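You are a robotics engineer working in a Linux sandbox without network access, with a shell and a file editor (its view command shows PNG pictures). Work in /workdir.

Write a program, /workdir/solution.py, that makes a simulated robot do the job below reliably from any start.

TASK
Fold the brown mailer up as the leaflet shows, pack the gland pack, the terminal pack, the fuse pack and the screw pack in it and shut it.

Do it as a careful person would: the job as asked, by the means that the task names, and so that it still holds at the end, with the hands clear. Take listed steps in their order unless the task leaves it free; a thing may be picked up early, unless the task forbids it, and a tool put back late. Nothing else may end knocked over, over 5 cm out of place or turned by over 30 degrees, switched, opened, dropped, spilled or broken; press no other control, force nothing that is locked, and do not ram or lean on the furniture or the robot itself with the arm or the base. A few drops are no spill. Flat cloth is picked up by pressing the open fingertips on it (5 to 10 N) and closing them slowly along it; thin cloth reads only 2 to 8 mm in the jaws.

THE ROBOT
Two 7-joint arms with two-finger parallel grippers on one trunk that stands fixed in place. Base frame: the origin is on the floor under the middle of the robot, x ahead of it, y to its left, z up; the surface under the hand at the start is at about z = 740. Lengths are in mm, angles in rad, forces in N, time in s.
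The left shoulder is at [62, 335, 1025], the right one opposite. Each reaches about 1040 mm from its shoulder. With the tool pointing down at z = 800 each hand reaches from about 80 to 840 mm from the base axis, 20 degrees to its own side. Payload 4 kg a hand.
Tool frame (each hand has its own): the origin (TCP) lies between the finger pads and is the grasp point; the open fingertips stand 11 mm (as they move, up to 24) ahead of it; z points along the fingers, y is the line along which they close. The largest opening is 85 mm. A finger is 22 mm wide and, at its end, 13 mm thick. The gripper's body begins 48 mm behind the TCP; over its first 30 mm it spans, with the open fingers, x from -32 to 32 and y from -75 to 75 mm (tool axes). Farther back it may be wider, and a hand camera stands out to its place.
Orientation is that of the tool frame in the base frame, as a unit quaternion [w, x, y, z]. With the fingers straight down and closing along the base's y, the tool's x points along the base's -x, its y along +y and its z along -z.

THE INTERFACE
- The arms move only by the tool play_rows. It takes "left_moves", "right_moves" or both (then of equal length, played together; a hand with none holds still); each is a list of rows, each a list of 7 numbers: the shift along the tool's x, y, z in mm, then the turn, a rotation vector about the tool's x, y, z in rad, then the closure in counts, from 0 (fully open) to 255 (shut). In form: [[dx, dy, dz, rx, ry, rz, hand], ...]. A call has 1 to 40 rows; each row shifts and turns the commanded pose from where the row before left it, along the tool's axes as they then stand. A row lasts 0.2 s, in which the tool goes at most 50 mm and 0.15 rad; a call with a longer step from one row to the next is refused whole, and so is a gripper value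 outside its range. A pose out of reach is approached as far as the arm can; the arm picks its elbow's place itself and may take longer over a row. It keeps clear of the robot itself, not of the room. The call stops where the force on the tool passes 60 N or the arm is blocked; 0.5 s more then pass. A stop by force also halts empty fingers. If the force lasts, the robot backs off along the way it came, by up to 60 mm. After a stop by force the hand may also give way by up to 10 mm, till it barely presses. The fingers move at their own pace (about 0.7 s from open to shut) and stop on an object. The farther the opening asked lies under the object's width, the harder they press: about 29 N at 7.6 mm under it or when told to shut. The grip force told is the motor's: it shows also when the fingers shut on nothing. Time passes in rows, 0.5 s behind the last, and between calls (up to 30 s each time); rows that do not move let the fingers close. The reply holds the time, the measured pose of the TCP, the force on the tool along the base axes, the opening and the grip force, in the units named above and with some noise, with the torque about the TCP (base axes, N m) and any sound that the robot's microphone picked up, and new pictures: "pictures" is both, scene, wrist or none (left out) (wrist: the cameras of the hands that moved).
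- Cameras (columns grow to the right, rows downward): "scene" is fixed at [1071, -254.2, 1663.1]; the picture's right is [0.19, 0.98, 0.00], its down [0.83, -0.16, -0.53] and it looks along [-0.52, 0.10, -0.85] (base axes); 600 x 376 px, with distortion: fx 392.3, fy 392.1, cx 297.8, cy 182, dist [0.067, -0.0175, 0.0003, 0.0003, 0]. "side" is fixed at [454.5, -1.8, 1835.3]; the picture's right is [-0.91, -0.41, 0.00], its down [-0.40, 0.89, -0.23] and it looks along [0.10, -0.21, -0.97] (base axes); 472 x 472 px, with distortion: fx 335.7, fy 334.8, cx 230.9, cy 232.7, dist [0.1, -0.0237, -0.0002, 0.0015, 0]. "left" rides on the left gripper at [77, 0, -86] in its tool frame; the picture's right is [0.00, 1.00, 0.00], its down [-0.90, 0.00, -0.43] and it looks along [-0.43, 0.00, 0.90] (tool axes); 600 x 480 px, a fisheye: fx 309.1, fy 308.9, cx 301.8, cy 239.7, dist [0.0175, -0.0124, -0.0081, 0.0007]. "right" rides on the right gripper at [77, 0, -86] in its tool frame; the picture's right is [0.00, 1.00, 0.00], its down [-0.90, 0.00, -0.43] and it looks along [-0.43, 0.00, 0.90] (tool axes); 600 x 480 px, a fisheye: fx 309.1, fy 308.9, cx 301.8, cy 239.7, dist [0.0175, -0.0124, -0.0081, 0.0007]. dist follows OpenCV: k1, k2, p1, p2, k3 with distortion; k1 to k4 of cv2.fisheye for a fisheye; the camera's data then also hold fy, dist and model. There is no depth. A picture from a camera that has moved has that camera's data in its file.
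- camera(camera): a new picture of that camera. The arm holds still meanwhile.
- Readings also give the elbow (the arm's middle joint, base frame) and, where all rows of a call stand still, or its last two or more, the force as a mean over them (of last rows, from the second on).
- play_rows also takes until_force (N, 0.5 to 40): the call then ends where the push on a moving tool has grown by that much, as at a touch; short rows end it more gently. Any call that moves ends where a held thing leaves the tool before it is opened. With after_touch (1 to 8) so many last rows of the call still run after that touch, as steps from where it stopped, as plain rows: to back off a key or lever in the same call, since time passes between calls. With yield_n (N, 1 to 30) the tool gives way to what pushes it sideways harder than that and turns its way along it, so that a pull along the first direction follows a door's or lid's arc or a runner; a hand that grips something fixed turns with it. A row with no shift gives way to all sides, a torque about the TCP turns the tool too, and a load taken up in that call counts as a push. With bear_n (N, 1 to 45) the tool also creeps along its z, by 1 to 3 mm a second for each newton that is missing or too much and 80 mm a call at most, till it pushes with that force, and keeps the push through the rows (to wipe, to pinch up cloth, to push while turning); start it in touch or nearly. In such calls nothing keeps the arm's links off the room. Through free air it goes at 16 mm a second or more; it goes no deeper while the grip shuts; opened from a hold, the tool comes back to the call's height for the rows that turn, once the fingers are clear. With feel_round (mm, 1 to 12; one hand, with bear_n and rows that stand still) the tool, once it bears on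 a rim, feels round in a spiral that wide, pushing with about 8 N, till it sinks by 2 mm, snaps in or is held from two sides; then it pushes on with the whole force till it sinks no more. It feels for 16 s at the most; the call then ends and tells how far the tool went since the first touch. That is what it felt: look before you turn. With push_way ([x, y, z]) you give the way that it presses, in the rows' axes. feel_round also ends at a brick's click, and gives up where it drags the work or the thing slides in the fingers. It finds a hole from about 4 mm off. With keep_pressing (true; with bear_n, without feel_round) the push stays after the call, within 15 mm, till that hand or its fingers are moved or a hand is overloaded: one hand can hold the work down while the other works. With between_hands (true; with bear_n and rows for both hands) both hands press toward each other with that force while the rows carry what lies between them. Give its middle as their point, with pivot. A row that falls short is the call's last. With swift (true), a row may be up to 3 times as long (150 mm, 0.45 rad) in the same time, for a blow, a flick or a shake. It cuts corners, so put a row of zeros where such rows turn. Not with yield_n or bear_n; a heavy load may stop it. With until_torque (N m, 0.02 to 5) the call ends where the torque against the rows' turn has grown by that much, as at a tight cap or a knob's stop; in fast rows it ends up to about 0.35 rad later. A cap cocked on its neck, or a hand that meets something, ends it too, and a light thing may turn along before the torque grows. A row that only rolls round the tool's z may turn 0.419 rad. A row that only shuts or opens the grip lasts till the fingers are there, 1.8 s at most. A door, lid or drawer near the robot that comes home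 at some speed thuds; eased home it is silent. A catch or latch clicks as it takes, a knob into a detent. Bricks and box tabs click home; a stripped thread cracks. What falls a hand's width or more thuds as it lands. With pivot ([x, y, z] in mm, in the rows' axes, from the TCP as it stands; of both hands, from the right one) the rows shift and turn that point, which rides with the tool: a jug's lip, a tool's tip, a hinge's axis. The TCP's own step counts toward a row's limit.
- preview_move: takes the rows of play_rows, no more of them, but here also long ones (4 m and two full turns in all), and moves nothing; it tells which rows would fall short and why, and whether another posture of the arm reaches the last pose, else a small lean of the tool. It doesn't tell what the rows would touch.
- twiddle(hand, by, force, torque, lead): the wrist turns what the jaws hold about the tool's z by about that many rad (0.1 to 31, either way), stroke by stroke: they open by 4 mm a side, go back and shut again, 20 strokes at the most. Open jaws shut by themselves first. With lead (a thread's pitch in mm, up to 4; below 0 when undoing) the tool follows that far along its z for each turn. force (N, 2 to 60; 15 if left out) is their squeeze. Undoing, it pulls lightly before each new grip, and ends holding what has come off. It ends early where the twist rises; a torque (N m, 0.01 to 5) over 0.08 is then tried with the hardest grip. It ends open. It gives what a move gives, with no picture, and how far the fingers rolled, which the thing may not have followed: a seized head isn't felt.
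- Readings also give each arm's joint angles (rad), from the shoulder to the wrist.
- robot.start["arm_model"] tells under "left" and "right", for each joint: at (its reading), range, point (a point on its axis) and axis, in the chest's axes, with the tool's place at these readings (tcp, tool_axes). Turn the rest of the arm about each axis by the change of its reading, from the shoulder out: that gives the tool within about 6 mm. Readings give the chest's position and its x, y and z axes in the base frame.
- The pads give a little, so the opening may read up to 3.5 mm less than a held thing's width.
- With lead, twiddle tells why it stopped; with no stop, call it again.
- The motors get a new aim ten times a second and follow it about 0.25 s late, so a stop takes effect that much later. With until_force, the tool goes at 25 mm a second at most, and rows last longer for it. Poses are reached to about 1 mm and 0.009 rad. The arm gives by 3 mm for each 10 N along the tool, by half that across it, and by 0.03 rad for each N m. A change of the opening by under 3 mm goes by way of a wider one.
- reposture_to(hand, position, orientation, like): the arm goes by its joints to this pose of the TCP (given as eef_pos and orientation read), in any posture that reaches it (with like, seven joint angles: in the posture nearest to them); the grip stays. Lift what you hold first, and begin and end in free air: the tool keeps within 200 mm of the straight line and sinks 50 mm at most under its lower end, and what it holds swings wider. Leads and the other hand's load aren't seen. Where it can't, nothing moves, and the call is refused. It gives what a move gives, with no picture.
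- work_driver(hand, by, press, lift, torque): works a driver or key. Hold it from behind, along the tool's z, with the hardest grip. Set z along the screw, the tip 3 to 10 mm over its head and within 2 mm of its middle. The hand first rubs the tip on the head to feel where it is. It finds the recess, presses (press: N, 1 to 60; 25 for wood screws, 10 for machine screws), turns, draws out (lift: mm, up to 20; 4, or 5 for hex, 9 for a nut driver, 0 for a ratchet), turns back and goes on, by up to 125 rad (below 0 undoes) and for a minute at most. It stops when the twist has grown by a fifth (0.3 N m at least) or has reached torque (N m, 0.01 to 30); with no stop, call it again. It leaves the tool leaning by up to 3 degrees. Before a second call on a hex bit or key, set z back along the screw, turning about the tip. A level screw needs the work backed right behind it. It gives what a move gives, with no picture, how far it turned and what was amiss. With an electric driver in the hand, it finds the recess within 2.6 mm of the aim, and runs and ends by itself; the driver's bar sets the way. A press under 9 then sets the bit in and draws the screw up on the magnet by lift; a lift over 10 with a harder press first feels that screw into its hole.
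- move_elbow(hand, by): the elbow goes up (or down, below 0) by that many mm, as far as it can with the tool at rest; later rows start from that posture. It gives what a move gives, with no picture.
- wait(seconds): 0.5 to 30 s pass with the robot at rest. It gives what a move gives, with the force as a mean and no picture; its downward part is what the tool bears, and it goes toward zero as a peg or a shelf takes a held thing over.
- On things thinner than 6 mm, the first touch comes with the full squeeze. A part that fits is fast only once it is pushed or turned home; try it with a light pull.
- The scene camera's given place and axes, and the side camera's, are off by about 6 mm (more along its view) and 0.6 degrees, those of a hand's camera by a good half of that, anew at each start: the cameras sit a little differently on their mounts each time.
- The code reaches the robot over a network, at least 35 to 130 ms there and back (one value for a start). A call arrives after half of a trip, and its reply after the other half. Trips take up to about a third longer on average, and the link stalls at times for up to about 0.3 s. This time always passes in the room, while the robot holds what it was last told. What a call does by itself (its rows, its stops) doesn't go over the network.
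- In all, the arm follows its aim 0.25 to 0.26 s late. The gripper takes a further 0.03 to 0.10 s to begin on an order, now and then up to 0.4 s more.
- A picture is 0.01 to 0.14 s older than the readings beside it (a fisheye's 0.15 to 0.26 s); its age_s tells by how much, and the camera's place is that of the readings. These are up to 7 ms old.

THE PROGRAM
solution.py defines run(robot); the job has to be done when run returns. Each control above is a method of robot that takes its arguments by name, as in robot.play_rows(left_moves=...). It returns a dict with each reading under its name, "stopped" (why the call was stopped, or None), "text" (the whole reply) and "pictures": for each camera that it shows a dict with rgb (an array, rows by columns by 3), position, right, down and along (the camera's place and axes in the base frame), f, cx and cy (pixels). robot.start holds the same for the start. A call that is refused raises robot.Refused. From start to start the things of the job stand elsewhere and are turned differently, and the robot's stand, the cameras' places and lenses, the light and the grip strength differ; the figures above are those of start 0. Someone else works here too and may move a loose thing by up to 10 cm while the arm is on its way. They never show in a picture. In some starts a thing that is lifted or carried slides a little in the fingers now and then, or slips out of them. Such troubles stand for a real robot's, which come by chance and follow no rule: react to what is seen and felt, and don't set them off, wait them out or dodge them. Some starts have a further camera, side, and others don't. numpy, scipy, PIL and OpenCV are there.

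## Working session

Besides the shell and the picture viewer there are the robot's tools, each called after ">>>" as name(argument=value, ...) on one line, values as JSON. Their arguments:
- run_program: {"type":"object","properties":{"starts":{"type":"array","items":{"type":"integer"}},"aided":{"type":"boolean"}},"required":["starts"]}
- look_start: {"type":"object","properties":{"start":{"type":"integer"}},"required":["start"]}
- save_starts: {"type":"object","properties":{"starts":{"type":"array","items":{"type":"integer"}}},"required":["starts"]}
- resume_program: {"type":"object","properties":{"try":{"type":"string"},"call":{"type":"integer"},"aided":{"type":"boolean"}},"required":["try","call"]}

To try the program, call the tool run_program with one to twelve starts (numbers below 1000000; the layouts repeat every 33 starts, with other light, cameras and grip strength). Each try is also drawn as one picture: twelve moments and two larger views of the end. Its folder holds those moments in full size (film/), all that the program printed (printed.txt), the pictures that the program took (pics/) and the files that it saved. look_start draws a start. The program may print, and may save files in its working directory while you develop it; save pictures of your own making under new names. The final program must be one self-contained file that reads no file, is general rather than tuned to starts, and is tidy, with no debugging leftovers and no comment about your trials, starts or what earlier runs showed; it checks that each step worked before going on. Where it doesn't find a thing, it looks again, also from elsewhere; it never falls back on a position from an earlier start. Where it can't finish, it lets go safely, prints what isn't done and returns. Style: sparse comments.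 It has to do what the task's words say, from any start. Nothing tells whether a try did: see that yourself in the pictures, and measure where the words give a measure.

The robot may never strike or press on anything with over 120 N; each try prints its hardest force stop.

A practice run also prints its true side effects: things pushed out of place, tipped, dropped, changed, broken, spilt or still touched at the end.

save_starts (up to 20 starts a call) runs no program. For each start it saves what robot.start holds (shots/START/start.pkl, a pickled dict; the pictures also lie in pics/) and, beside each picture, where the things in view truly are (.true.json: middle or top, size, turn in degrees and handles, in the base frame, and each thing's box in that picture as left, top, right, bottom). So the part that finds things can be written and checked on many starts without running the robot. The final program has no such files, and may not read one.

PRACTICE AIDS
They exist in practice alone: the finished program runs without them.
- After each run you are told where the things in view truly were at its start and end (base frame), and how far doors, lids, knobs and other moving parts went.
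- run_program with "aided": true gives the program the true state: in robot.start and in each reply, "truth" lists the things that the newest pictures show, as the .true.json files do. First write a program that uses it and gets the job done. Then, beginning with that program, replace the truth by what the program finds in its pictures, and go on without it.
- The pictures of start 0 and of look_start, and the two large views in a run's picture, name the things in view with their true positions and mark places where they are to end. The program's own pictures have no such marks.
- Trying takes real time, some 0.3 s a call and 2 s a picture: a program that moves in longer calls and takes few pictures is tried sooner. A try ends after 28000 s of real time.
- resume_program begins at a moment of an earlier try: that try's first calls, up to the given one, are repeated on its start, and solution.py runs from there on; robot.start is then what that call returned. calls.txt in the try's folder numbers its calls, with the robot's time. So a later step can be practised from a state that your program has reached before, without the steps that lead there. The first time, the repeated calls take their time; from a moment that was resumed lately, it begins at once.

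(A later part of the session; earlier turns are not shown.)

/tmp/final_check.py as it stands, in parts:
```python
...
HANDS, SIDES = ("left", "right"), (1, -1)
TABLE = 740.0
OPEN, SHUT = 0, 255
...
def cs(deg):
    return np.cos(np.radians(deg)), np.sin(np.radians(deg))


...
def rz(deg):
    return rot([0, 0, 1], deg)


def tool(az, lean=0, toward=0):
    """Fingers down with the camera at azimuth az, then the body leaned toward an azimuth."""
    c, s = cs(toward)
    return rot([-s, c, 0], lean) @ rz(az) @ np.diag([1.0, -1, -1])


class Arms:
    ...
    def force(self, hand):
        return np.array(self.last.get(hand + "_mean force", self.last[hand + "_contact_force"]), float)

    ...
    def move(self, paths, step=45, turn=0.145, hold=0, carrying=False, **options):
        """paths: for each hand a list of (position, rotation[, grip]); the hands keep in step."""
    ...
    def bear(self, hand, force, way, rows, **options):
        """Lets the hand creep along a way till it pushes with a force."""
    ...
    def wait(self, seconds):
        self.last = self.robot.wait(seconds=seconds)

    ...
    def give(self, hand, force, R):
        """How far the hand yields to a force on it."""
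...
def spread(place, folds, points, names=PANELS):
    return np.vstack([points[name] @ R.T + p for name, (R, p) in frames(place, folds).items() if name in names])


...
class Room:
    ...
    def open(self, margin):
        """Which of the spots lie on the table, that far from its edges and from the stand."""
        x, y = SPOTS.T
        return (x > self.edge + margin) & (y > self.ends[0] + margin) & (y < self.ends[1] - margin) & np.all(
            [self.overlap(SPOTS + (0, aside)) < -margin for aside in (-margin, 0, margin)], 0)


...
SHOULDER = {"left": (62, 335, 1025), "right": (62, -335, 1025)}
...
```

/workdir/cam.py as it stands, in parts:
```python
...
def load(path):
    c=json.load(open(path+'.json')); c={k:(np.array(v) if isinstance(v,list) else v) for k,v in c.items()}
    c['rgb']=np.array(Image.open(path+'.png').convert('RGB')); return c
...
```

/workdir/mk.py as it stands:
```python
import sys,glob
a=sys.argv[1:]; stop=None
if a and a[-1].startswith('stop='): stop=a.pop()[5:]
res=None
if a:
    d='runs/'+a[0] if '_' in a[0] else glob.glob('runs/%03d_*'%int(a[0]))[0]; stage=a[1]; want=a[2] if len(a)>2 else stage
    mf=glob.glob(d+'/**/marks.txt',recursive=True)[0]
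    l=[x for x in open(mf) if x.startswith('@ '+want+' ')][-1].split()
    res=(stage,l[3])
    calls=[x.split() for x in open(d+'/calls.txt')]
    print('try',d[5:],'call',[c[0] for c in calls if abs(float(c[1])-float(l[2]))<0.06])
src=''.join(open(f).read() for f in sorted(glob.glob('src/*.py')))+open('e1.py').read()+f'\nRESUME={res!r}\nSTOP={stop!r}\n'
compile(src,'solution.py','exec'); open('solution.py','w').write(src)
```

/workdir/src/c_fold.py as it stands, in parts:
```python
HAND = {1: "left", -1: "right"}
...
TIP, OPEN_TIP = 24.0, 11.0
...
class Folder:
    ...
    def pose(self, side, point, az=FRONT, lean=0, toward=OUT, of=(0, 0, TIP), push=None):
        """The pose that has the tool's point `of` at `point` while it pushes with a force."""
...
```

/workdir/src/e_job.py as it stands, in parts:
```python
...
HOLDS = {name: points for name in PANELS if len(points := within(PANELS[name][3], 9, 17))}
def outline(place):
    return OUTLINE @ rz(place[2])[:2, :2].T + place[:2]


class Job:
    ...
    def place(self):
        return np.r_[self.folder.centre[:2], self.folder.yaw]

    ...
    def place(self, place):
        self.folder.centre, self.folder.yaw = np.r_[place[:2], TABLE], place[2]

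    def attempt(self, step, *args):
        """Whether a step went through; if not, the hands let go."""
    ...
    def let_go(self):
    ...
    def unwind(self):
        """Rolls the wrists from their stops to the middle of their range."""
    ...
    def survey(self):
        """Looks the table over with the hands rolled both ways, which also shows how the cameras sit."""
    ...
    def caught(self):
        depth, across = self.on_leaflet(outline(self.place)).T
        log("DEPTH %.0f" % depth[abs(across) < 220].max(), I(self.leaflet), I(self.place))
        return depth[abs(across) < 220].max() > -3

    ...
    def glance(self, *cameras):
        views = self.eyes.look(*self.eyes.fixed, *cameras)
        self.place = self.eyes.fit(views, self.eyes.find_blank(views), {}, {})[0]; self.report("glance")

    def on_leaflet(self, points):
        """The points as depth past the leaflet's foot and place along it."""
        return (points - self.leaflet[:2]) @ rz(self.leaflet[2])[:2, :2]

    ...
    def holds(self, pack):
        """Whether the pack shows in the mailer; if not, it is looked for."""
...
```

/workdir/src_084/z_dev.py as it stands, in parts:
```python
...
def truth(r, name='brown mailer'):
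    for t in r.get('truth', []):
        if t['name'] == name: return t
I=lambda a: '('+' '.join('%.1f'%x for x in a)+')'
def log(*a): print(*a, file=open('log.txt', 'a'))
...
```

View /tmp/a.png

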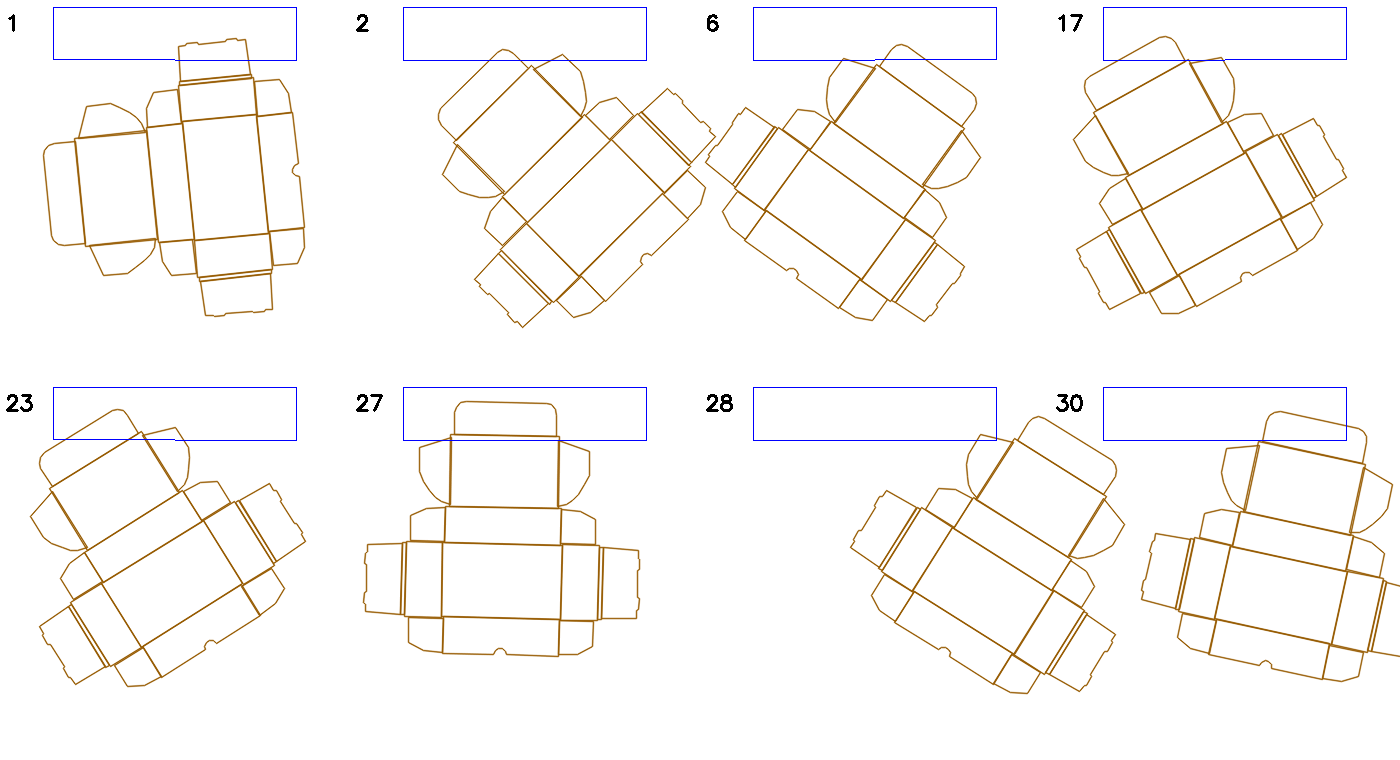

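```bash
cd /workdir && cat shots/27/pics/000_scene.true.json | head -c 3000; python3 -c "
from PIL import Image
W=Image.new('RGB',(1800,1128))
for i,k in enumerate((27,1,6,23,28,30)):
    im=Image.open(f'shots/{k}/pics/000_scene.png').crop((100,60,500,376)).resize((600,474),Image.LANCZOS)
    W.paste(im,((i%3)*600,(i//3)*480))
W.crop((0,0,1800,960)).save('/tmp/b.png')"
```

```text
{"time_s": 0.0, "things": [{"name": "brown mailer", "centre": [547.0, -57.0, 743.0], "size": [206.0, 128.0, 3.0], "yaw": -90.0, "tilt": 1, "foot_top_z": [741.0, 746.0], "box": [276, 159, 351, 217]}, {"name": "gland pack", "centre": [604.0, 294.0, 751.0], "size": [70.0, 44.0, 22.0], "yaw": 175.0, "tilt": 0, "foot_top_z": [740.0, 762.0], "box": [278, 106, 303, 122]}, {"name": "brown mailer inside", "top": [551.0, -57.0, 745.0], "size": [162.0, 101.0], "yaw": -90.0}, {"name": "terminal pack", "centre": [488.0, -362.0, 750.0], "size": [68.0, 40.0, 20.0], "yaw": -124.0, "tilt": 0, "foot_top_z": [740.0, 760.0], "box": [323, 258, 349, 291]}, {"name": "fuse pack", "centre": [445.0, 258.0, 749.0], "size": [56.0, 36.0, 18.0], "yaw": 66.0, "tilt": 0, "foot_top_z": [740.0, 758.0], "box": [236, 122, 252, 138]}, {"name": "screw pack", "centre": [406.0, -283.0, 749.0], "size": [50.0, 34.0, 18.0], "yaw": -104.0, "tilt": 0, "foot_top_z": [740.0, 758.0], "box": [280, 246, 297, 269]}, {"name": "brown mailer right outer wall", "centre": [548.0, -192.0, 744.0], "moves": "turns", "axis": [-1.0, -0.01, -0.01], "pivot": [547.0, -160.0, 744.0], "now": -0.6, "shut_open": [90.0, 0.0], "box": [303, 204, 363, 235]}, {"name": "brown mailer right wall top", "centre": [548.0, -227.0, 744.0], "moves": "turns", "axis": [-1.0, -0.01, -0.01], "pivot": [548.0, -223.0, 744.0], "now": -0.0, "shut_open": [90.0, 0.0], "box": [313, 221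, 361, 236]}, {"name": "brown mailer right front ear", "centre": [453.0, -186.0, 743.0], "handles": [[457.0, -209.0, 743.0]], "moves": "turns", "axis": [-1.0, -0.01, -0.01], "pivot": [451.0, -157.0, 743.0], "now": -0.0, "shut_open": [90.0, 0.0], "box": [278, 216, 309, 237]}, {"name": "brown mailer right inner wall", "centre": [548.0, -261.0, 743.0], "handles": [[548.0, -284.0, 743.0]], "moves": "turns", "axis": [-1.0, -0.01, -0.01], "pivot": [548.0, -230.0, 744.0], "now": -0.0, "shut_open": [90.0, 0.0], "box": [314, 222, 372, 254]}, {"name": "brown mailer right back ear", "centre": [642.0, -185.0, 745.0], "handles": [[638.0, -208.0, 745.0]], "moves": "turns", "axis": [-1.0, -0.01, -0.01], "pivot": [644.0, -156.0, 745.0], "now": -0.0, "shut_open": [90.0, 0.0], "box": [352, 198, 378, 218]}, {"name": "brown mailer front wall", "centre": [452.0, -57.0, 742.0], "moves": "turns", "axis": [-0.01, 1.0, -0.01], "pivot": [483.0, -57.0, 743.0], "now": 0.0, "shut_open": [90.0, 0.0], "box": [255, 170, 302, 222]}, {"name": "brown mailer left front ear", "centre": [452.0, 71.0, 742.0], "handles": [[456.0, 95.0, 742.0]], "moves": "turns", "axis": [1.0, 0.01, 0.01], "pivot": [450.0, 43.0, 742.0], "now": 0.3, "shut_open": [90.0, 0.0], "box": [253, 158, 276, 174]}, {"name": "brown mailer back wall", "centre": [643.0, -56.0, 744.0], "moves": "turns", "axis": [0.01, -1.0, 0.01], "pivot": [611.0, -56.0, 744.0], "now": -0.0, "shut_open": [90.0, 0.0], "box": [322, 155, 374, 204]}, {"name": "brown mailer left inner wall", "centre": [546.0, 147.0, 742.0], "handles": [[546.0, 171.0, 
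```

View /tmp/b.png

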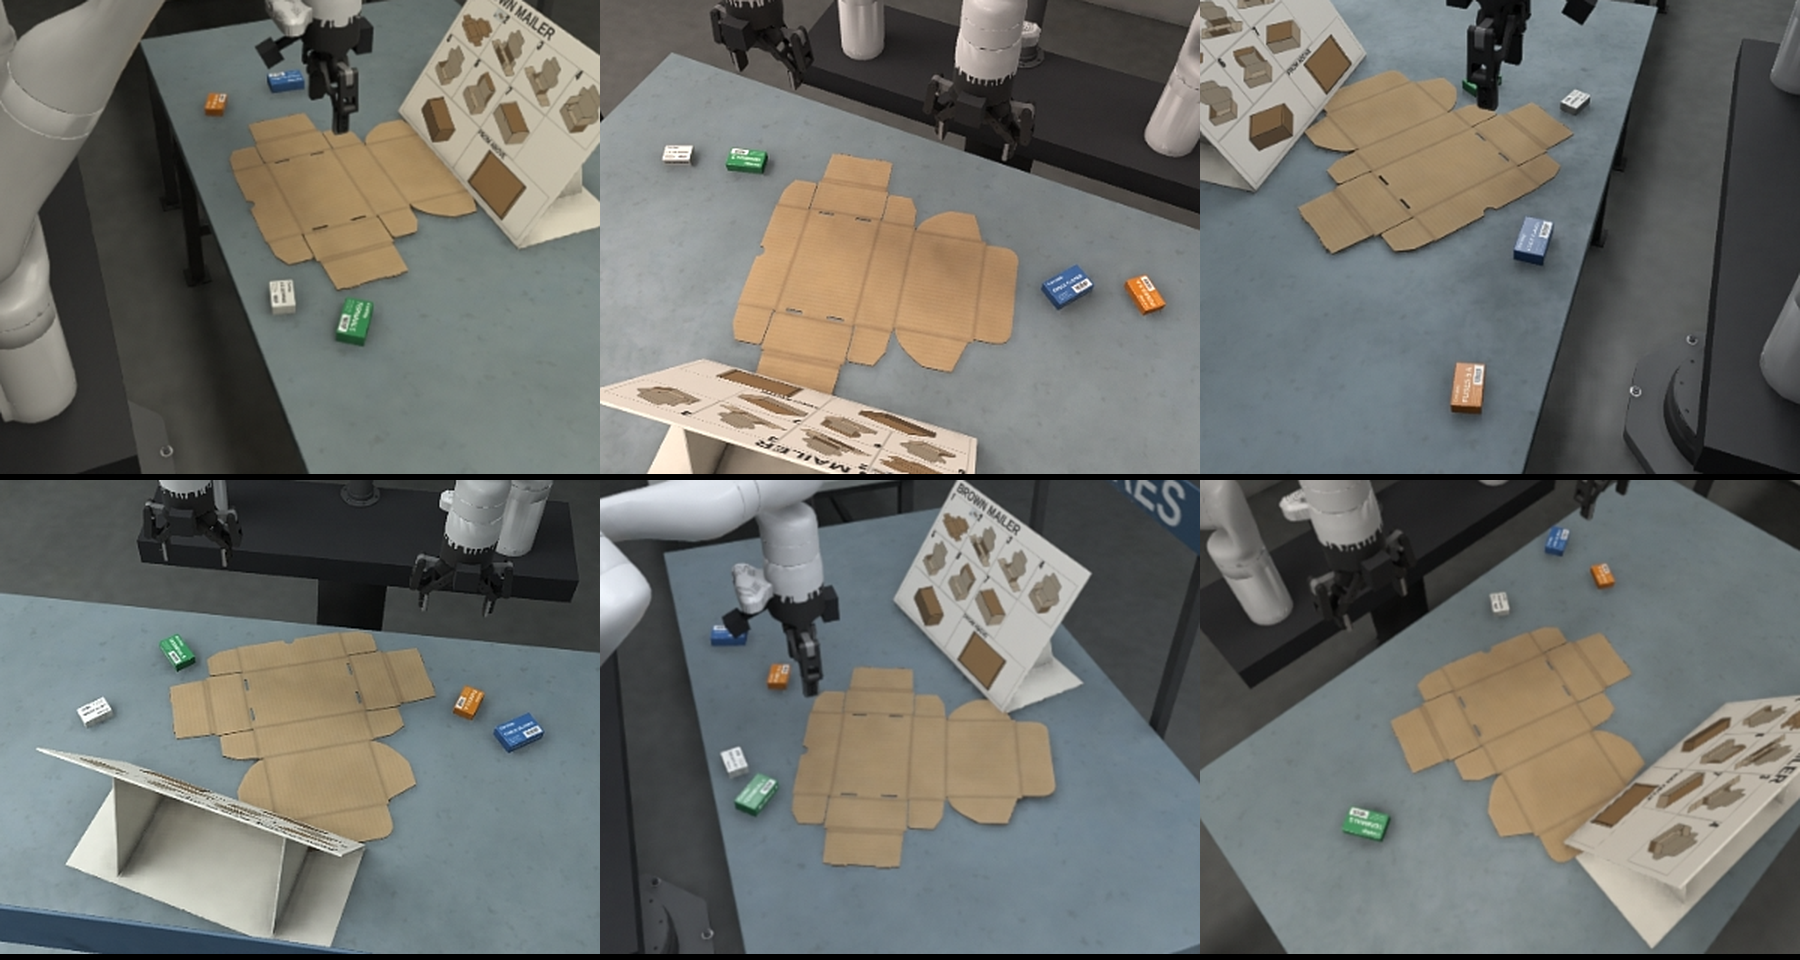

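```bash
cd /workdir && python3 - <<'E'
import json
for k in (27,1,6,23,28,30,0):
    t=json.load(open(f'shots/{k}/pics/000_scene.true.json'))['things']
    print(k,[ (x['name'],x.get('centre'),x.get('size'),x.get('yaw'),x.get('tilt'),x.get('foot_top_z')) for x in t if 'mailer ' not in x['name'] and 'pack' not in x['name']])
E
ls lm; ls runs | tail -5
```

```text
27 [('brown mailer', [547.0, -57.0, 743.0], [206.0, 128.0, 3.0], -90.0, 1, [741.0, 746.0])]
1 [('brown mailer', [579.0, -134.0, 742.0], [206.0, 128.0, 3.0], 13.0, 0, [740.0, 743.0])]
6 [('brown mailer', [611.0, 115.0, 743.0], [206.0, 128.0, 3.0], -126.0, 1, [740.0, 746.0])]
23 [('brown mailer', [520.0, -58.0, 742.0], [206.0, 128.0, 3.0], -71.0, 0, [740.0, 744.0])]
28 [('brown mailer', [580.0, -213.0, 741.0], [206.0, 128.0, 3.0], -112.0, 0, [740.0, 743.0])]
30 [('brown mailer', [580.0, -104.0, 742.0], [206.0, 128.0, 3.0], -107.0, 0, [740.0, 745.0])]
0 [('brown mailer', [585.0, -159.0, 741.0], [206.0, 128.0, 3.0], -67.0, 0, [740.0, 743.0])]
a.py
b.py
c.py
model.py
091_start113
091_start117
091_start119
091_start121
091_start124
```

```bash
cd /workdir && ls runs | grep -E "^0(7[6-8]|85|90)" ; for d in runs/078_*; do echo == $d; grep -E "push|LEVER|DEPTH|pull" $d/log.txt | head -24 | cut -c1-170; done
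```

```text
076_start1
076_start23
076_start27
076_start30
077_start23
077_start27
077_start28
077_start6
078_start1
078_start28
078_start30
078_start6
085_start1
085_start17
085_start23
085_start6
090_start1
090_start27
090_start28
090_start6
== runs/078_start1
DEPTH 39 (780.5 -18.8 9.0) (596.0 -138.0 16.0)
DEPTH 37 (780.5 -18.8 9.0) (593.9 -136.7 14.8)
LEVER (780.5 -18.8 9.0) depth 37 from -127 to -6 score 391 1 (447.7 -144.3) (791.8 -89.9) 125
DEPTH 48 (789.5 -18.8 5.3) (608.0 -144.0 16.0)
DEPTH 52 (789.5 -18.8 5.3) (612.3 -142.5 17.7)
LEVER (789.5 -18.8 5.3) depth 52 from -129 to -0 score 388 1 (549.4 -120.5) (796.2 -90.4) 125
push 15 at 10 t77.3 (-0.3 0.2 0.3) (-2.5 6.2 38.8) (553.4 -131.6 768.1) ([616.0, -151.0, 742.0], 18.0)
push 22 at 22 t79.1 (-13.5 -2.4 6.4) (2.1 4.8 39.6) (557.8 -131.4 768.3) ([621.0, -150.0, 742.0], 19.0)
push 27 at 33 t81.0 (-21.2 -3.5 8.6) (6.9 4.5 39.5) (560.9 -130.3 768.4) ([629.0, -149.0, 742.0], 20.0)
push 32 at 56 t82.8 (-18.6 -1.5 7.8) (8.0 4.7 40.9) (560.5 -130.6 768.6) ([638.0, -149.0, 742.0], 20.0)
push 36 at 78 t84.7 (-22.0 -3.8 7.7) (9.2 4.7 37.5) (563.2 -130.1 768.3) ([654.0, -149.0, 742.0], 19.0)
push 40 at 97 t86.5 (-28.9 -6.9 8.8) (12.6 4.9 41.2) (565.3 -129.8 768.2) ([667.0, -150.0, 742.0], 19.0)
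push 44 at 114 t88.3 (-34.2 -12.3 9.8) (16.3 4.4 39.5) (569.1 -128.1 768.4) ([680.0, -149.0, 742.0], 17.0)
pushed t88 rOW=2 | 680,-149,742 y17 t1 | (-39.5 26.6 5.2) (16.9 -1.1 39.5) | (-301.3 -32.1 41.4) (36.3 -0.7 9.8)
DEPTH 47 (893.0 -24.8 4.7) (710.0 -150.0 20.0)
DEPTH 44 (893.0 -24.8 4.7) (707.2 -152.8 19.4)
DEPTH 44 (893.0 -24.8 4.7) (707.2 -152.8 19.4)
== runs/078_start28
DEPTH 9 (808.4 5.2 9.8) (584.0 -216.0 248.0)
DEPTH 7 (808.4 5.2 9.8) (581.7 -214.5 247.7)
LEVER (808.4 5.2 9.8) depth 8 from -222 to -167 score 388 1 (473.2 -252.1) (842.1 -189.9) 125
push 15 at 1 t36.7 (-4.1 -1.2 0.7) (-6.6 9.4 38.6) (476.9 -256.3 768.2) ([584.0, -216.0, 742.0], -112.0)
push 22 at 9 t38.5 (-16.3 -4.0 3.1) (2.0 4.6 36.9) (483.6 -257.5 768.2) ([591.0, -216.0, 742.0], -111.0)
DEPTH 17 (817.4 7.5 11.7) (608.0 -216.0 248.0)
DEPTH 13 (817.4 7.5 11.7) (604.5 -219.9 249.5)
LEVER (817.4 7.5 11.7) depth 15 from -224 to -165 score 387 1 (480.5 -254.8) (857.6 -186.4) 125
push 15 at 3 t78.1 (-3.7 -1.0 1.0) (-7.4 9.9 38.6) (483.1 -257.9 768.3) ([608.0, -220.0, 742.0], -110.0)
push 22 at 10 t79.9 (-16.3 -4.1 3.6) (0.8 4.3 37.1) (489.1 -258.8 768.1) ([614.0, -220.0, 742.0], -109.0)
push 27 at 15 t81.6 (-23.4 -5.4 5.4) (6.6 3.3 37.6) (493.5 -258.3 768.3) ([619.0, -220.0, 742.0], -109.0)
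push 32 at 21 t83.4 (-28.3 -6.4 5.8) (11.7 2.3 37.9) (498.2 -257.3 768.0) ([624.0, -218.0, 742.0], -109.0)
push 36 at 26 t85.1 (-32.6 -7.2 6.6) (15.8 2.3 38.2) (501.3 -256.4 768.0) ([629.0, -217.0, 742.0], -109.0)
push 40 at 32 t86.9 (-35.6 -7.7 6.7) (18.8 2.8 38.0) (504.6 -255.3 768.4) ([635.0, -216.0, 742.0], -109.0)
push 44 at 41 t88.6 (-36.9 -8.4 7.2) (20.6 3.3 38.6) (506.2 -254.7 768.2) ([642.0, -214.0, 742.0], -109.0)
push 44 at 50 t90.4 (-37.7 -9.1 8.0) (20.2 3.9 39.5) (504.1 -255.5 768.2) ([651.0, -212.0, 742.0], -109.0)
push 44 at 93 t92.2 (-9.8 -1.9 2.2) (15.8 3.6 38.7) (501.2 -256.4 765.8) ([696.0, -223.0, 742.0], -105.0)
push 44 at 129 t93.9 (-0.6 -0.7 0.3) (15.3 3.5 38.7) (501.1 -256.4 765.8) ([734.0, -236.0, 742.0], -101.0)
pushed t94 L=2 lLW=2 | 734,-236,742 y-101 t0 | (80.0 -83.9 2.7) (-8.6 13.1 38.7) | (188.9 334.5 40.1) (-0.9 -0.4 0.3)
DEPTH 22 (899.6 21.0 22.2) (740.0 -240.0 260.0)
DEPTH 22 (899.6 21.0 22.2) (740.7 -239.8 258.7)
DEPTH 22 (899.6 21.0 22.2) (740.7 -239.8 258.7)
== runs/078_start30
DEPTH 52 (855.0 -33.8 -5.2) (584.0 -102.0 252.0)
DEPTH 48 (855.0 -33.8 -5.2) (579.5 -106.3 252.5)
LEVER (855.0 -33.8 -5.2) depth 48 from -222 to -62 score 438 -1 (531.9 51.7) (871.3 145.5) 125
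push 15 at 12 t38.3 (0.3 0.1 -0.1) (-11.9 -10.7 43.2) (532.3 63.8 767.8) ([582.0, -101.0, 742.0], -107.0)
push 22 at 25 t40.1 (-12.6 -1.6 4.1) (-3.1 -5.0 43.9) (538.3 66.9 767.9) ([585.0, -99.0, 742.0], -108.0)
push 27 at 34 t41.9 (-20.9 -4.0 6.3) (4.5 -0.0 42.2) (543.3 68.7 767.6) ([589.0, -97.0, 742.0], -109.0)
push 32 at 43 t43.7 (-26.9 -5.0 7.2) (9.1 1.6 42.9) (546.2 69.3 767.8) ([592.0, -96.0, 742.0], -109.0)
push 36 at 52 t45.5 (-31.1 -6.3 7.9) (13.0 3.4 42.7) (548.8 70.0 767.8) ([595.0, -96.0, 742.0], -109.0)
push 40 at 61 t47.3 (-34.5 -7.2 8.1) (16.3 5.2 43.1) (551.0 70.0 767.7) ([599.0, -95.0, 742.0], -108.0)
push 44 at 71 t49.1 (-37.7 -7.0 10.5) (18.3 5.3 43.3) (552.3 70.2 767.7) ([602.0, -94.0, 742.0], -108.0)
push 44 at 79 t50.9 (-39.0 -7.1 12.2) (18.9 5.2 44.1) (552.7 70.2 767.8) ([603.0, -94.0, 742.0], -108.0)
push 44 at 86 t52.7 (-39.5 -7.6 13.2) (19.5 5.4 44.0) (552.8 70.2 767.8) ([605.0, -94.0, 742.0], -107.0)
push 44 at 95 t54.5 (-39.9 -7.7 13.6) (19.1 5.1 44.6) (553.4 70.3 767.7) ([607.0, -93.0, 742.0], -107.0)
DEPTH 43 (904.5 -39.8 -17.5) (608.0 -96.0 252.0)
DEPTH 42 (904.5 -39.8 -17.5) (607.2 -95.4 252.7)
LEVER (904.5 -39.8 -17.5) depth 42 from -222 to -54 score 327 -1 (559.0 62.5) (947.8 97.6) 73
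push 15 at 10 t98.3 (-1.4 0.1 0.2) (-9.8 -9.0 42.8) (558.4 65.9 768.0) ([610.0, -91.0, 742.0], -107.0)
push 22 at 21 t100.1 (-15.0 0.1 3.7) (-0.8 -3.9 41.6) (565.2 68.3 767.8) ([615.0, -89.0, 742.0], -108.0)
push 27 at 29 t101.9 (-22.6 -0.1 5.6) (6.1 -1.2 42.7) (569.4 69.2 767.9) ([619.0, -88.0, 742.0], -109.0)
push 32 at 38 t103.7 (-28.3 -0.1 7.4) (10.7 0.5 42.5) (573.5 69.5 767.9) ([622.0, -88.0, 743.0], -109.0)
push 36 at 46 t105.5 (-32.8 -0.6 9.0) (14.2 1.7 42.9) (575.5 69.4 767.9) ([625.0, -88.0, 745.0], -109.0)
push 40 at 54 t107.3 (-37.1 0.0 10.3) (17.8 2.4 42.6) (578.3 69.3 767.8) ([628.0, -87.0, 747.0], -108.0)
push 44 at 61 t109.1 (-40.7 1.1 12.6) (20.9 2.4 42.9) (579.8 69.3 767.9) ([630.0, -87.0, 747.0], -108.0)
pushed t109 F=2 lFE=1 lOW=2 | 630,-87,747 y-108 t3 | (-295.7 329.2 37.5) (10.9 -39.3 12.6) | (154.8 -79.3 4.6) (8.4 19.2 42.9)
== runs/078_start6
DEPTH 23 (858.4 54.8 6.8) (584.0 96.0 240.0)
DEPTH 25 (858.4 54.8 6.8) (584.3 87.7 241.6)
LEVER (858.4 54.8 6.8) depth 26 from -93 to 56 score 396 -1 (506.8 -24.1) (862.7 19.0) 125
push 15 at 9 t38.9 (-1.5 -0.3 0.1) (-7.9 -3.5 39.5) (501.9 -25.6 768.3) ([572.0, 86.0, 743.0], -115.0)
push 22 at 20 t40.7 (-14.6 -1.1 3.6) (-0.1 -0.6 37.2) (508.9 -24.1 768.1) ([581.0, 87.0, 743.0], -116.0)
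push 27 at 28 t42.5 (-22.2 -2.2 5.5) (7.0 1.6 37.6) (513.4 -23.4 768.1) ([587.0, 87.0, 743.0], -116.0)
push 32 at 47 t44.3 (-22.5 -1.0 5.3) (12.2 2.6 37.6) (517.0 -23.4 768.0) ([593.0, 86.0, 743.0], -118.0)
push 36 at 54 t46.1 (-32.2 -2.3 7.5) (17.5 3.7 37.4) (520.8 -23.4 768.1) ([599.0, 86.0, 743.0], -118.0)
push 40 at 61 t47.9 (-36.4 -3.5 8.2) (20.5 3.8 38.6) (522.4 -23.4 767.9) ([604.0, 86.0, 743.0], -118.0)
push 44 at 74 t49.7 (-37.4 -3.4 8.2) (21.1 3.5 38.6) (522.5 -24.1 767.9) ([615.0, 88.0, 743.0], -118.0)
push 44 at 86 t51.5 (-38.0 -4.1 8.4) (21.1 2.8 38.4) (522.5 -24.3 767.9) ([625.0, 90.0, 743.0], -118.0)
push 44 at 100 t53.3 (-38.0 -4.4 8.1) (21.3 2.6 38.5) (522.5 -24.5 767.9) ([638.0, 91.0, 743.0], -118.0)
push 44 at 113 t55.1 (-37.7 -4.3 9.1) (21.2 2.6 38.8) (522.0 -24.6 767.7) ([649.0, 93.0, 743.0], -118.0)
pushed t55 T=2 rFE=1 rWT=2 | 649,93,743 y-118 t1 | (-117.6 382.2 46.0) (20.0 -32.3 9.1) | (-118.5 -4.4 4.4) (11.4 18.1 38.8)
DEPTH 17 (932.0 33.8 2.0) (662.0 114.0 232.0)
DEPTH 15 (932.0 33.8 2.0) (661.4 115.7 231.4)
LEVER (932.0 33.8 2.0) depth 15 from -73 to 57 score 334 -1 (498.0 -28.0) (932.6 15.8) 67
push 15 at 8 t92.8 (-2.3 -0.2 0.7) (-9.1 -5.5 40.1) (498.1 -44.6 768.1) ([656.0, 95.0, 744.0], -127.0)
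push 22 at 20 t94.6 (-15.3 -0.5 3.8) (-0.6 -2.0 37.3) (505.0 -42.9 768.1) ([664.0, 97.0, 743.0], -127.0)
push 27 at 28 t96.4 (-22.7 -0.2 5.7) (6.5 0.0 37.9) (509.7 -42.3 768.0) ([670.0, 97.0, 743.0], -127.0)
push 32 at 37 t98.2 (-28.2 0.5 6.9) (11.9 1.4 37.9) (513.8 -41.8 768.1) ([674.0, 98.0, 743.0], -127.0)
push 36 at 44 t100.0 (-33.1 0.9 8.2) (16.8 2.1 37.9) (517.1 -41.8 768.0) ([678.0, 99.0, 743.0], -127.0)
push 40 at 52 t101.8 (-37.5 2.0 9.7) (19.2 2.4 38.5) (518.3 -42.2 767.8) ([682.0, 101.0, 743.0], -127.0)
pushed t102 T=2 rIW=1 | 682,101,743 y-127 t1 | (-121.1 317.8 37.2) (21.3 -30.9 9.7) | (-197.1 -31.3 4.5) (13.6 13.8 38.5)
```

```bash
cd /workdir && cat lm/model.py; cat e_wig.py; cat e_main.py; cat src/z_dev.py
```

```text
import sys; sys.path.insert(0,'/workdir')
from dev import *
import mujoco
LAY={2:((806,82,0),(541,-36,310)),6:((875,70,2),(611,115,234)),17:((815,15,8),(562,-2,307)),1:((765,-20,10),(579,-134,13)),27:((790,-90,2),(547,-57,270)),28:((803,5,10),(580,-213,248)),30:((852,-34,-5),(580,-104,253)),23:((752,-120,-14),(520,-58,289))}
def build(lay,mesh='all',tau=.005,imp='.95 .99 .001',dt=.002,multi='enable',imprat=10,noslip=0,arm=1e-5,tb=3,tf=3,z0=0,mass=.8,up=0,cone='elliptic'):
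    l,b=LAY[lay]; assets=[]
    def body(name):
        par,pt,(du,dv),o=PANELS[name]; nm=str(name).replace(' ','').replace("'",'').replace('(','').replace(')','').replace(',','_')
        o=np.array(o,float); hull=cv2.convexHull(np.float32(o))[:,0]; area=cv2.contourArea(hull)*1e-6
        rect=name in('base','back','lid') or name[0] in('outer','top') or mesh=='few' and name[0]!='wing'
        if rect and mesh!='every':
            lo,hi=o.min(0),o.max(0); g='<geom name="%s" type="box" pos="%f %f .0015" size="%f %f .0015" mass="%f" class="card"/>'%(nm,*(lo+hi)/2e3,*(hi-lo)/2e3,area*.45)
        else:
            assets.append('<mesh name="%s" vertex="%s"/>'%(nm,' '.join('%f %f %f'%(x/1e3,y/1e3,z) for x,y in hull for z in(0,.003)))); g='<geom name="%s" type="mesh" mesh="%s" mass="%f" class="card"/>'%(nm,nm,area*.45)
        j='<freejoint/>' if par is None else '<joint name="%s" pos="%f %f .0015" axis="%f %f 0" stiffness="%f" damping=".002" armature="%g"/>'%(nm,pt[0]/1e3,pt[1]/1e3,dv,-du,1.3*np.ptp(o@(dv,du))/200,arm)
        at='pos="%f %f %f" euler="0 0 %f"'%(b[0]/1e3,b[1]/1e3,up/1e3,b[2]) if par is None else ''
        return '<body name="%s" %s>%s%s%s</body>'%(nm,at,j,g,''.join(body(n) for n,p in PANELS.items() if p[0]==name))
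    sheet=body('base'); c,s=cs(55); L=.32
    xml=f'''<mujoco><option timestep="{dt}" cone="{cone}" impratio="{imprat}" noslip_iterations="{noslip}" integrator="implicitfast"><flag multiccd="{multi}"/></option>
<default><geom solref="{tau} 1" solimp="{imp}" friction=".3"/><default class="card"><geom contype="2" conaffinity="1" friction=".4" priority="1"/></default></default><asset>{''.join(assets)}</asset>
<worldbody><geom name="table" type="plane" size="2 2 .1"/>{sheet}
<body name="leaf" pos="{l[0]/1e3} {l[1]/1e3} 0" euler="0 0 {l[2]}"><freejoint/><geom name="plate" type="box" pos=".095 0 {tb/2e3}" size=".095 .21 {tb/2e3}" mass="{mass*.6}"/>
<geom name="face" type="box" pos="{L/2*c+tf/2e3*s} 0 {L/2*s+tf/2e3*c+z0/1e3}" euler="0 -55 0" size="{L/2} .21 {tf/2e3}" mass="{mass*.4}"/></body></worldbody></mujoco>'''
    m=mujoco.MjModel.from_xml_string(xml); return m,mujoco.MjData(m)
def pose(d,n):
    b=d.body(n); R=b.xmat.reshape(3,3); return np.r_[b.xpos*1e3,np.degrees(np.arctan2(R[1,0],R[0,0]))]
def contacts(m,d):
    out={}
    for i,c in enumerate(d.contact):
        n=m.geom(c.geom1).name,m.geom(c.geom2).name
        if 'table' in n: continue
        f=np.zeros(6); mujoco.mj_contactForce(m,d,i,f); out.setdefault('/'.join(n),[]).append('%.0fN@%.1f z%.1f'%(f[0],c.dist*1e3,c.frame[2]))
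    return out
def depth(d):
    l,b=pose(d,'leaf'),pose(d,'base'); r=(outline(b[[0,1,3]])-l[:2])@rz(l[3])[:2,:2]; r=r[abs(r[:,1])<210]; return r[:,0].max() if len(r) else -99
if __name__=='__main__':
  for kw in (dict(),dict(mesh='few'),dict(mesh='every',multi='disable')):
    print(kw)
    for lay in LAY:
        m,d=build(lay,**kw); mujoco.mj_forward(m,d); d0=depth(d); mujoco.mj_step(m,d,1000); a=pose(d,'base'); mujoco.mj_step(m,d,2500)
        print(lay,'depth %.0f>%.0f'%(d0,depth(d)),'z %.1f leaf z %.1f'%(a[2],pose(d,'leaf')[2]),'drift',(pose(d,'base')-a)[[0,1,3]]/5,{k:v[:3] for k,v in contacts(m,d).items()})
def wiggle(self, strokes=10):
    arms=self.arms
    def wrist(side, points, azimuth, length):
        return np.linalg.norm(points + length * np.transpose(cs(azimuth)) - SHOULDER[HAND[side]][:2], axis=-1)
    def plan():
        rim=self.on_leaflet(outline(self.place)); rim=rim[(abs(rim[:,1])<215)]; rim=rim[rim[:,0]>min(0,rim[:,0].max()-6)]
        mid=np.average(rim[:,1],weights=np.maximum(rim[:,0],1)); heading=self.leaflet[2]; Q=rz(heading)[:2,:2]
        C=self.leaflet[:2]+Q[:,1]*mid; holds=spread(self.place,{},HOLDS,HOLDS)[:,:2]; d,t=((holds-C)@Q).T
        side=1 if C[1]-0.3*(C[0]-62)*np.tan(np.radians(heading))<0 else -1
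        cost=abs(t-side*10)+abs(d+290)*0.5+1000*(d>-245)+1000*(wrist(side,holds,heading+side*45,85)>705)
        return side,holds[cost.argmin()],C,mid,heading
    side,hold,C,mid,heading=plan(); holder,pusher=HAND[side],HAND[-side]
    way,left=rz(heading)[:,0],rz(heading)[:,1]
    def holding(height, force=(0, 0, 0)):
        R = tool(heading + side * 50, 16, heading + side * 45)
        return np.r_[hold, TABLE + height] - R @ (11, 0, TIP) + arms.give(holder, np.array(force), R), R, SHUT
    def pushing(t, by, height=28):
        R = tool(heading + side * 25, 56, heading + 180 + side * 30)
        return np.r_[C, TABLE + height] + by * way + t * left - R[:, 2] * TIP, R, SHUT
    arms.move({holder: [holding(110)], pusher: [(np.array([540.0, C[1] - side * 250, 980]), tool(0), OPEN)]}, hold=1)
    x, y, yaw = self.place
    self.glance(*HANDS)
    hold, C = (self.place[:2] + rz(self.place[2] - yaw)[:2, :2] @ (point - (x, y)) for point in (hold, C))
    arms.go(holder, holding(15))
    arms.go(holder, holding(4, (0, 0, -10)), step=10)
    arms.bear(holder, 43, (0, 0, -1), 5, keep_pressing=True); log('WIG',side,I(hold),I(C),'mid %.0f'%mid)
    arms.go(pusher, pushing(-side*60, -60, 110))
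    off={1:55,-1:55}; end=-side; back=-25
    for k in range(strokes):
        t=np.clip(mid+end*off[end],-200,200)-mid
        arms.go(pusher, pushing(t, back))
        first=None; trace=[]; moved=0; force=0
        for want in (10,10,16,22,27,32,36,36,36,36,36):
            arms.bear(pusher, want, way + (0, 0, 0.1), 3)
            force=-arms.force(pusher)@way; at=way@(arms.pose(pusher)[0]-pushing(t,0)[0]); gone=at-way@(arms.pose(holder)[0]-holding(3)[0])
            if first is None and force>5: first=gone-0.08*force
            trace.append('%.0f@%.1f'%(force,gone))
            moved=0 if first is None else gone-first-0.08*force
            if moved>(off[end]+10)*(0.14 if k==0 else 0.28): break
        m=truth(arms.last); log('k%d t%.0f'%(k,t),' '.join(trace),'|',m and (m['centre'],m['yaw']),I(arms.force(holder)))
        off[end]+=25 if moved<5 else -15 if force<27 else 0; off[end]=max(off[end],15)
        back=(at-force*0.25)-2.2*moved-30; arms.go(pusher, pushing(t, min(back,at-45))); end=-end
    self.let_go()
def wig(j):
    for _ in range(2):
        if j.caught(): j.attempt(wiggle,j); j.survey()
    j.caught()
def first(j): j.unwind(); j.survey()
STAGES=[('free',first),('wig',wig)]
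STAGES=[('free',Job.free_sheet),('home',Job.bring_home),('front',Job.raise_front),('back',Job.raise_back),('ears1',lambda j:j.fold_ears(1)),('ears2',lambda j:j.fold_ears(-1)),
('side1',lambda j:j.roll_side(-1)),('side2',lambda j:j.roll_side(1)),('fill',Job.fill),('wings',Job.fold_wings),('shut',Job.shut)]


import time, pickle, base64
np.set_printoptions(suppress=True, precision=1, linewidth=220)
SHORT = {'front wall': 'F', 'back wall': 'B', 'lid': 'L', 'tuck flap': 'T'}
def short(n):
    n = n[13:]
    return SHORT.get(n) or n[0] + ''.join(w[0].upper() for w in n.split()[1:])
def angles(r): return {short(t['name']): t['now'] for t in r.get('truth', []) if 'now' in t}
def truth(r, name='brown mailer'):
    for t in r.get('truth', []):
        if t['name'] == name: return t
I=lambda a: '('+' '.join('%.1f'%x for x in a)+')'
def log(*a): print(*a, file=open('log.txt', 'a'))
def show(f, tag):
    r = f.arms.last; m = truth(r)
    ex = [l[:90] for l in r['text'].split('\n') if not l.startswith(('left', 'right', 'chest', 'time_s', 'stopped', 'stops so', 'pictures'))]
    tag.startswith('AGAIN') and print(tag[:110], 't%.0f' % r['time_s']); log(tag, 't%.0f' % r['time_s'], ' '.join('%s=%.0f' % kv for kv in sorted(angles(r).items()) if abs(kv[1]) > 0.9), '|',
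          m and '%d,%d,%d y%d t%d' % (*m['centre'], m['yaw'], m['tilt']), *[x for s in SIDES for x in ('|', I(f.where(s)), I(f.felt(s)))], *ex)
def both_(*a): log(*a); print(*a)
Folder.show = show
SEEN = {}
def look(self, *cameras):
    out = []
    for camera in cameras:
        r = self.robot.camera(camera=camera); out.append(View(camera, r['pictures'][camera], self))
        SEEN.update({t['name']: t for t in r.get('truth', [])})
    return out
Eyes.look = look
def nick(n): return {'front':'F','back':'B','lid':'L','tuck':'T'}.get(n) or ('l' if n[1]>0 else 'r')+{'front ear':'FE','back ear':'BE','wing':'W','outer':'OW','top':'WT','inner':'IW'}[n[0]]
def report(j, tag):
    m = SEEN.get('brown mailer'); d = j.eyes.debug
    log('SEE', tag, 't%.0f' % j.arms.last['time_s'], I(j.place), m and 'err '+I([*(j.place[:2]-m['centre'][:2]), wrap(j.place[2]-m['yaw'])]), 'n%d res%.2f u%s' % (len(d[1]), np.median(abs(d[1])), I(d[2][:3])),
        ' '.join('%s=%.0f' % (nick(k), v) for k, v in j.folds.items() if v != round(v)), '| true', ' '.join('%s=%.0f' % kv for kv in sorted(angles({'truth': SEEN.values()}).items()) if abs(kv[1]) > 0.9))
    SEEN.clear()
def report_pack(j, pack, place, score, misfit):
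    m = SEEN.get(pack)
    log('PACK', pack[0], 't%.0f' % j.arms.last['time_s'], I(place), m and 'err '+I([*(place[:2]-m['centre'][:2]), wrap(place[2]-m['yaw'], 180)]), 'score %.2f misfit %.2f' % (score, misfit))
    SEEN.clear()
Job.report, Job.report_pack = report, report_pack
def mark(j, name):
    a, e = j.arms, j.eyes
    st = dict(job={k: v for k, v in vars(j).items() if k not in ('arms', 'eyes', 'folder', 'room')}, room=vars(j.room) if hasattr(j, 'room') else {}, aim=a.aim, grip=a.grip, place=j.place, mounts=e.mounts, table=e.table, fixed=e.fixed, model=a.model)
    print('@', name, a.last['time_s'], base64.b64encode(pickle.dumps(st)).decode(), file=open('marks.txt', 'a'))
class Spy:
    def __init__(s, robot): s.r = robot; s.start = robot.start; s.Refused = robot.Refused
    def __getattr__(s, name):
        def call(**k):
            r = getattr(s.r, name)(**k)
            if name != 'camera':
                print(name, '%.1f' % r['time_s'], *[x for h in HANDS for x in ('|', np.int32(r[h + '_eef_pos']), ' '.join('%.2f' % q for q in r[h + '_joint angles']), 'o%.1f' % r[h + '_opening'])], r['stopped'] or '',
                      *[l[:200] for l in r['text'].split('\n') if not l.startswith(('left', 'right', 'chest', 'time_s', 'stopped', 'stops so', 'pictures'))], file=open('joints.txt', 'a'))
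            return r
        return call
def run(robot):
    robot = Spy(robot)
    names = [n for n, _ in STAGES]; first = 0
    if RESUME:
        first = names.index(RESUME[0]); st = pickle.loads(base64.b64decode(RESUME[1]))
        j = Job.__new__(Job); j.arms = a = Arms(robot); j.seen = {}; j.eyes = e = Eyes.__new__(Eyes); j.folder = Folder(a); e.robot = robot
        j.room = Room.__new__(Room); vars(j.room).update(st.get('room', {})); vars(j).update(st['job']); a.aim, a.grip, a.model, j.place, e.mounts, e.table, e.fixed = (st[k] for k in ('aim', 'grip', 'model', 'place', 'mounts', 'table', 'fixed'))
        for h in HANDS:
            if np.linalg.norm(a.aim[h][0] - a.pose(h)[0]) > 40: a.aim[h], a.grip[h] = a.pose(h), counts(min(85, a.opening(h)))
    else: j = Job(robot)
    try:
        for n, fn in STAGES[first:]:
            mark(j, n); log('--', n)
            if n == STOP: break
            fn(j)
        else: mark(j, 'end')
        print('reached', n)
    except (Trouble, Lost, robot.Refused) as e:
        both_('TROUBLE in', n, e); j.folder.show('at'); log(j.arms.last['left_joint angles'], j.arms.last['right_joint angles'])
```

```bash
cd /workdir && cat > e_creep.py <<'E'
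def creep(self):
    arms=self.arms
    def wrist(side, points, azimuth, length):
        return np.linalg.norm(points + length * np.transpose(cs(azimuth)) - SHOULDER[HAND[side]][:2], axis=-1)
    def plan():
        rim=self.on_leaflet(outline(self.place)); rim=rim[(abs(rim[:,1])<215)]; rim=rim[rim[:,0]>min(0,rim[:,0].max()-6)]
        mid=np.clip(np.average(rim[:,1],weights=np.maximum(rim[:,0],1)),-190,190); heading=self.leaflet[2]; Q=rz(heading)[:2,:2]
        C=self.leaflet[:2]+Q[:,1]*mid; holds=spread(self.place,{},HOLDS,HOLDS)[:,:2]; d,t=((holds-C)@Q).T
        side=1 if C[1]-0.3*(C[0]-62)*np.tan(np.radians(heading))<0 else -1
        cost=abs(t-side*10)+abs(d+290)*0.5+1000*(d>-245)+1000*(wrist(side,holds,heading+side*45,85)>705)
        return side,holds[cost.argmin()],C,mid,heading
    side,hold,C,mid,heading=plan(); holder,pusher=HAND[side],HAND[-side]
    way,left=rz(heading)[:,0],rz(heading)[:,1]
    def holding(height, force=(0, 0, 0)):
        R = tool(heading + side * 50, 16, heading + side * 45)
        return np.r_[hold, TABLE + height] - R @ (11, 0, TIP) + arms.give(holder, np.array(force), R), R, SHUT
    def pushing(t, by, height=28):
        R = tool(heading + side * 25, 56, heading + 180 + side * 30)
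        return np.r_[C, TABLE + height] + by * way + t * left - R[:, 2] * TIP, R, SHUT
    arms.move({holder: [holding(110)], pusher: [(np.array([540.0, C[1] - side * 250, 980]), tool(0), OPEN)]}, hold=1)
    x, y, yaw = self.place
    self.glance(*HANDS)
    hold, C = (self.place[:2] + rz(self.place[2] - yaw)[:2, :2] @ (point - (x, y)) for point in (hold, C))
    arms.go(holder, holding(15))
    arms.go(holder, holding(4, (0, 0, -10)), step=10)
    arms.bear(holder, 45, (0, 0, -1), 5, keep_pressing=True); log('CREEP',side,I(hold),I(C),'mid %.0f'%mid)
    arms.go(pusher, pushing(-side*60, -60, 110), pushing(0,-25))
    def note(tag):
        m=truth(arms.last); log(tag,'t%.0f'%arms.last['time_s'],'push %.1f hold %.1f'%(way@(arms.pose(pusher)[0]-pushing(0,0)[0]),way@(arms.pose(holder)[0]-holding(3)[0])),I(arms.force(pusher)),I(arms.force(holder)),m and (m['centre'],m['yaw']))
    for want in (12,12,20,27,32,36,38,38):
        arms.bear(pusher, want, way + (0, 0, 0.1), 6); note('ramp %d'%want)
    for k in range(8):
        arms.bear(pusher, 38, way + (0, 0, 0.1), 10); note('bear')
        arms.wait(30); note('wait')
        if way@(arms.pose(pusher)[0]-pushing(0,0)[0])>120: break
    self.let_go()
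def go(j):
    j.caught(); j.attempt(creep,j); j.survey(); j.caught()
def first(j): j.unwind(); j.survey()
STAGES=[('free',first),('creep',go)]
E
cp e_creep.py e1.py; python3 mk.py; cp e_main.py e1.py
```

```text
(no output)
```

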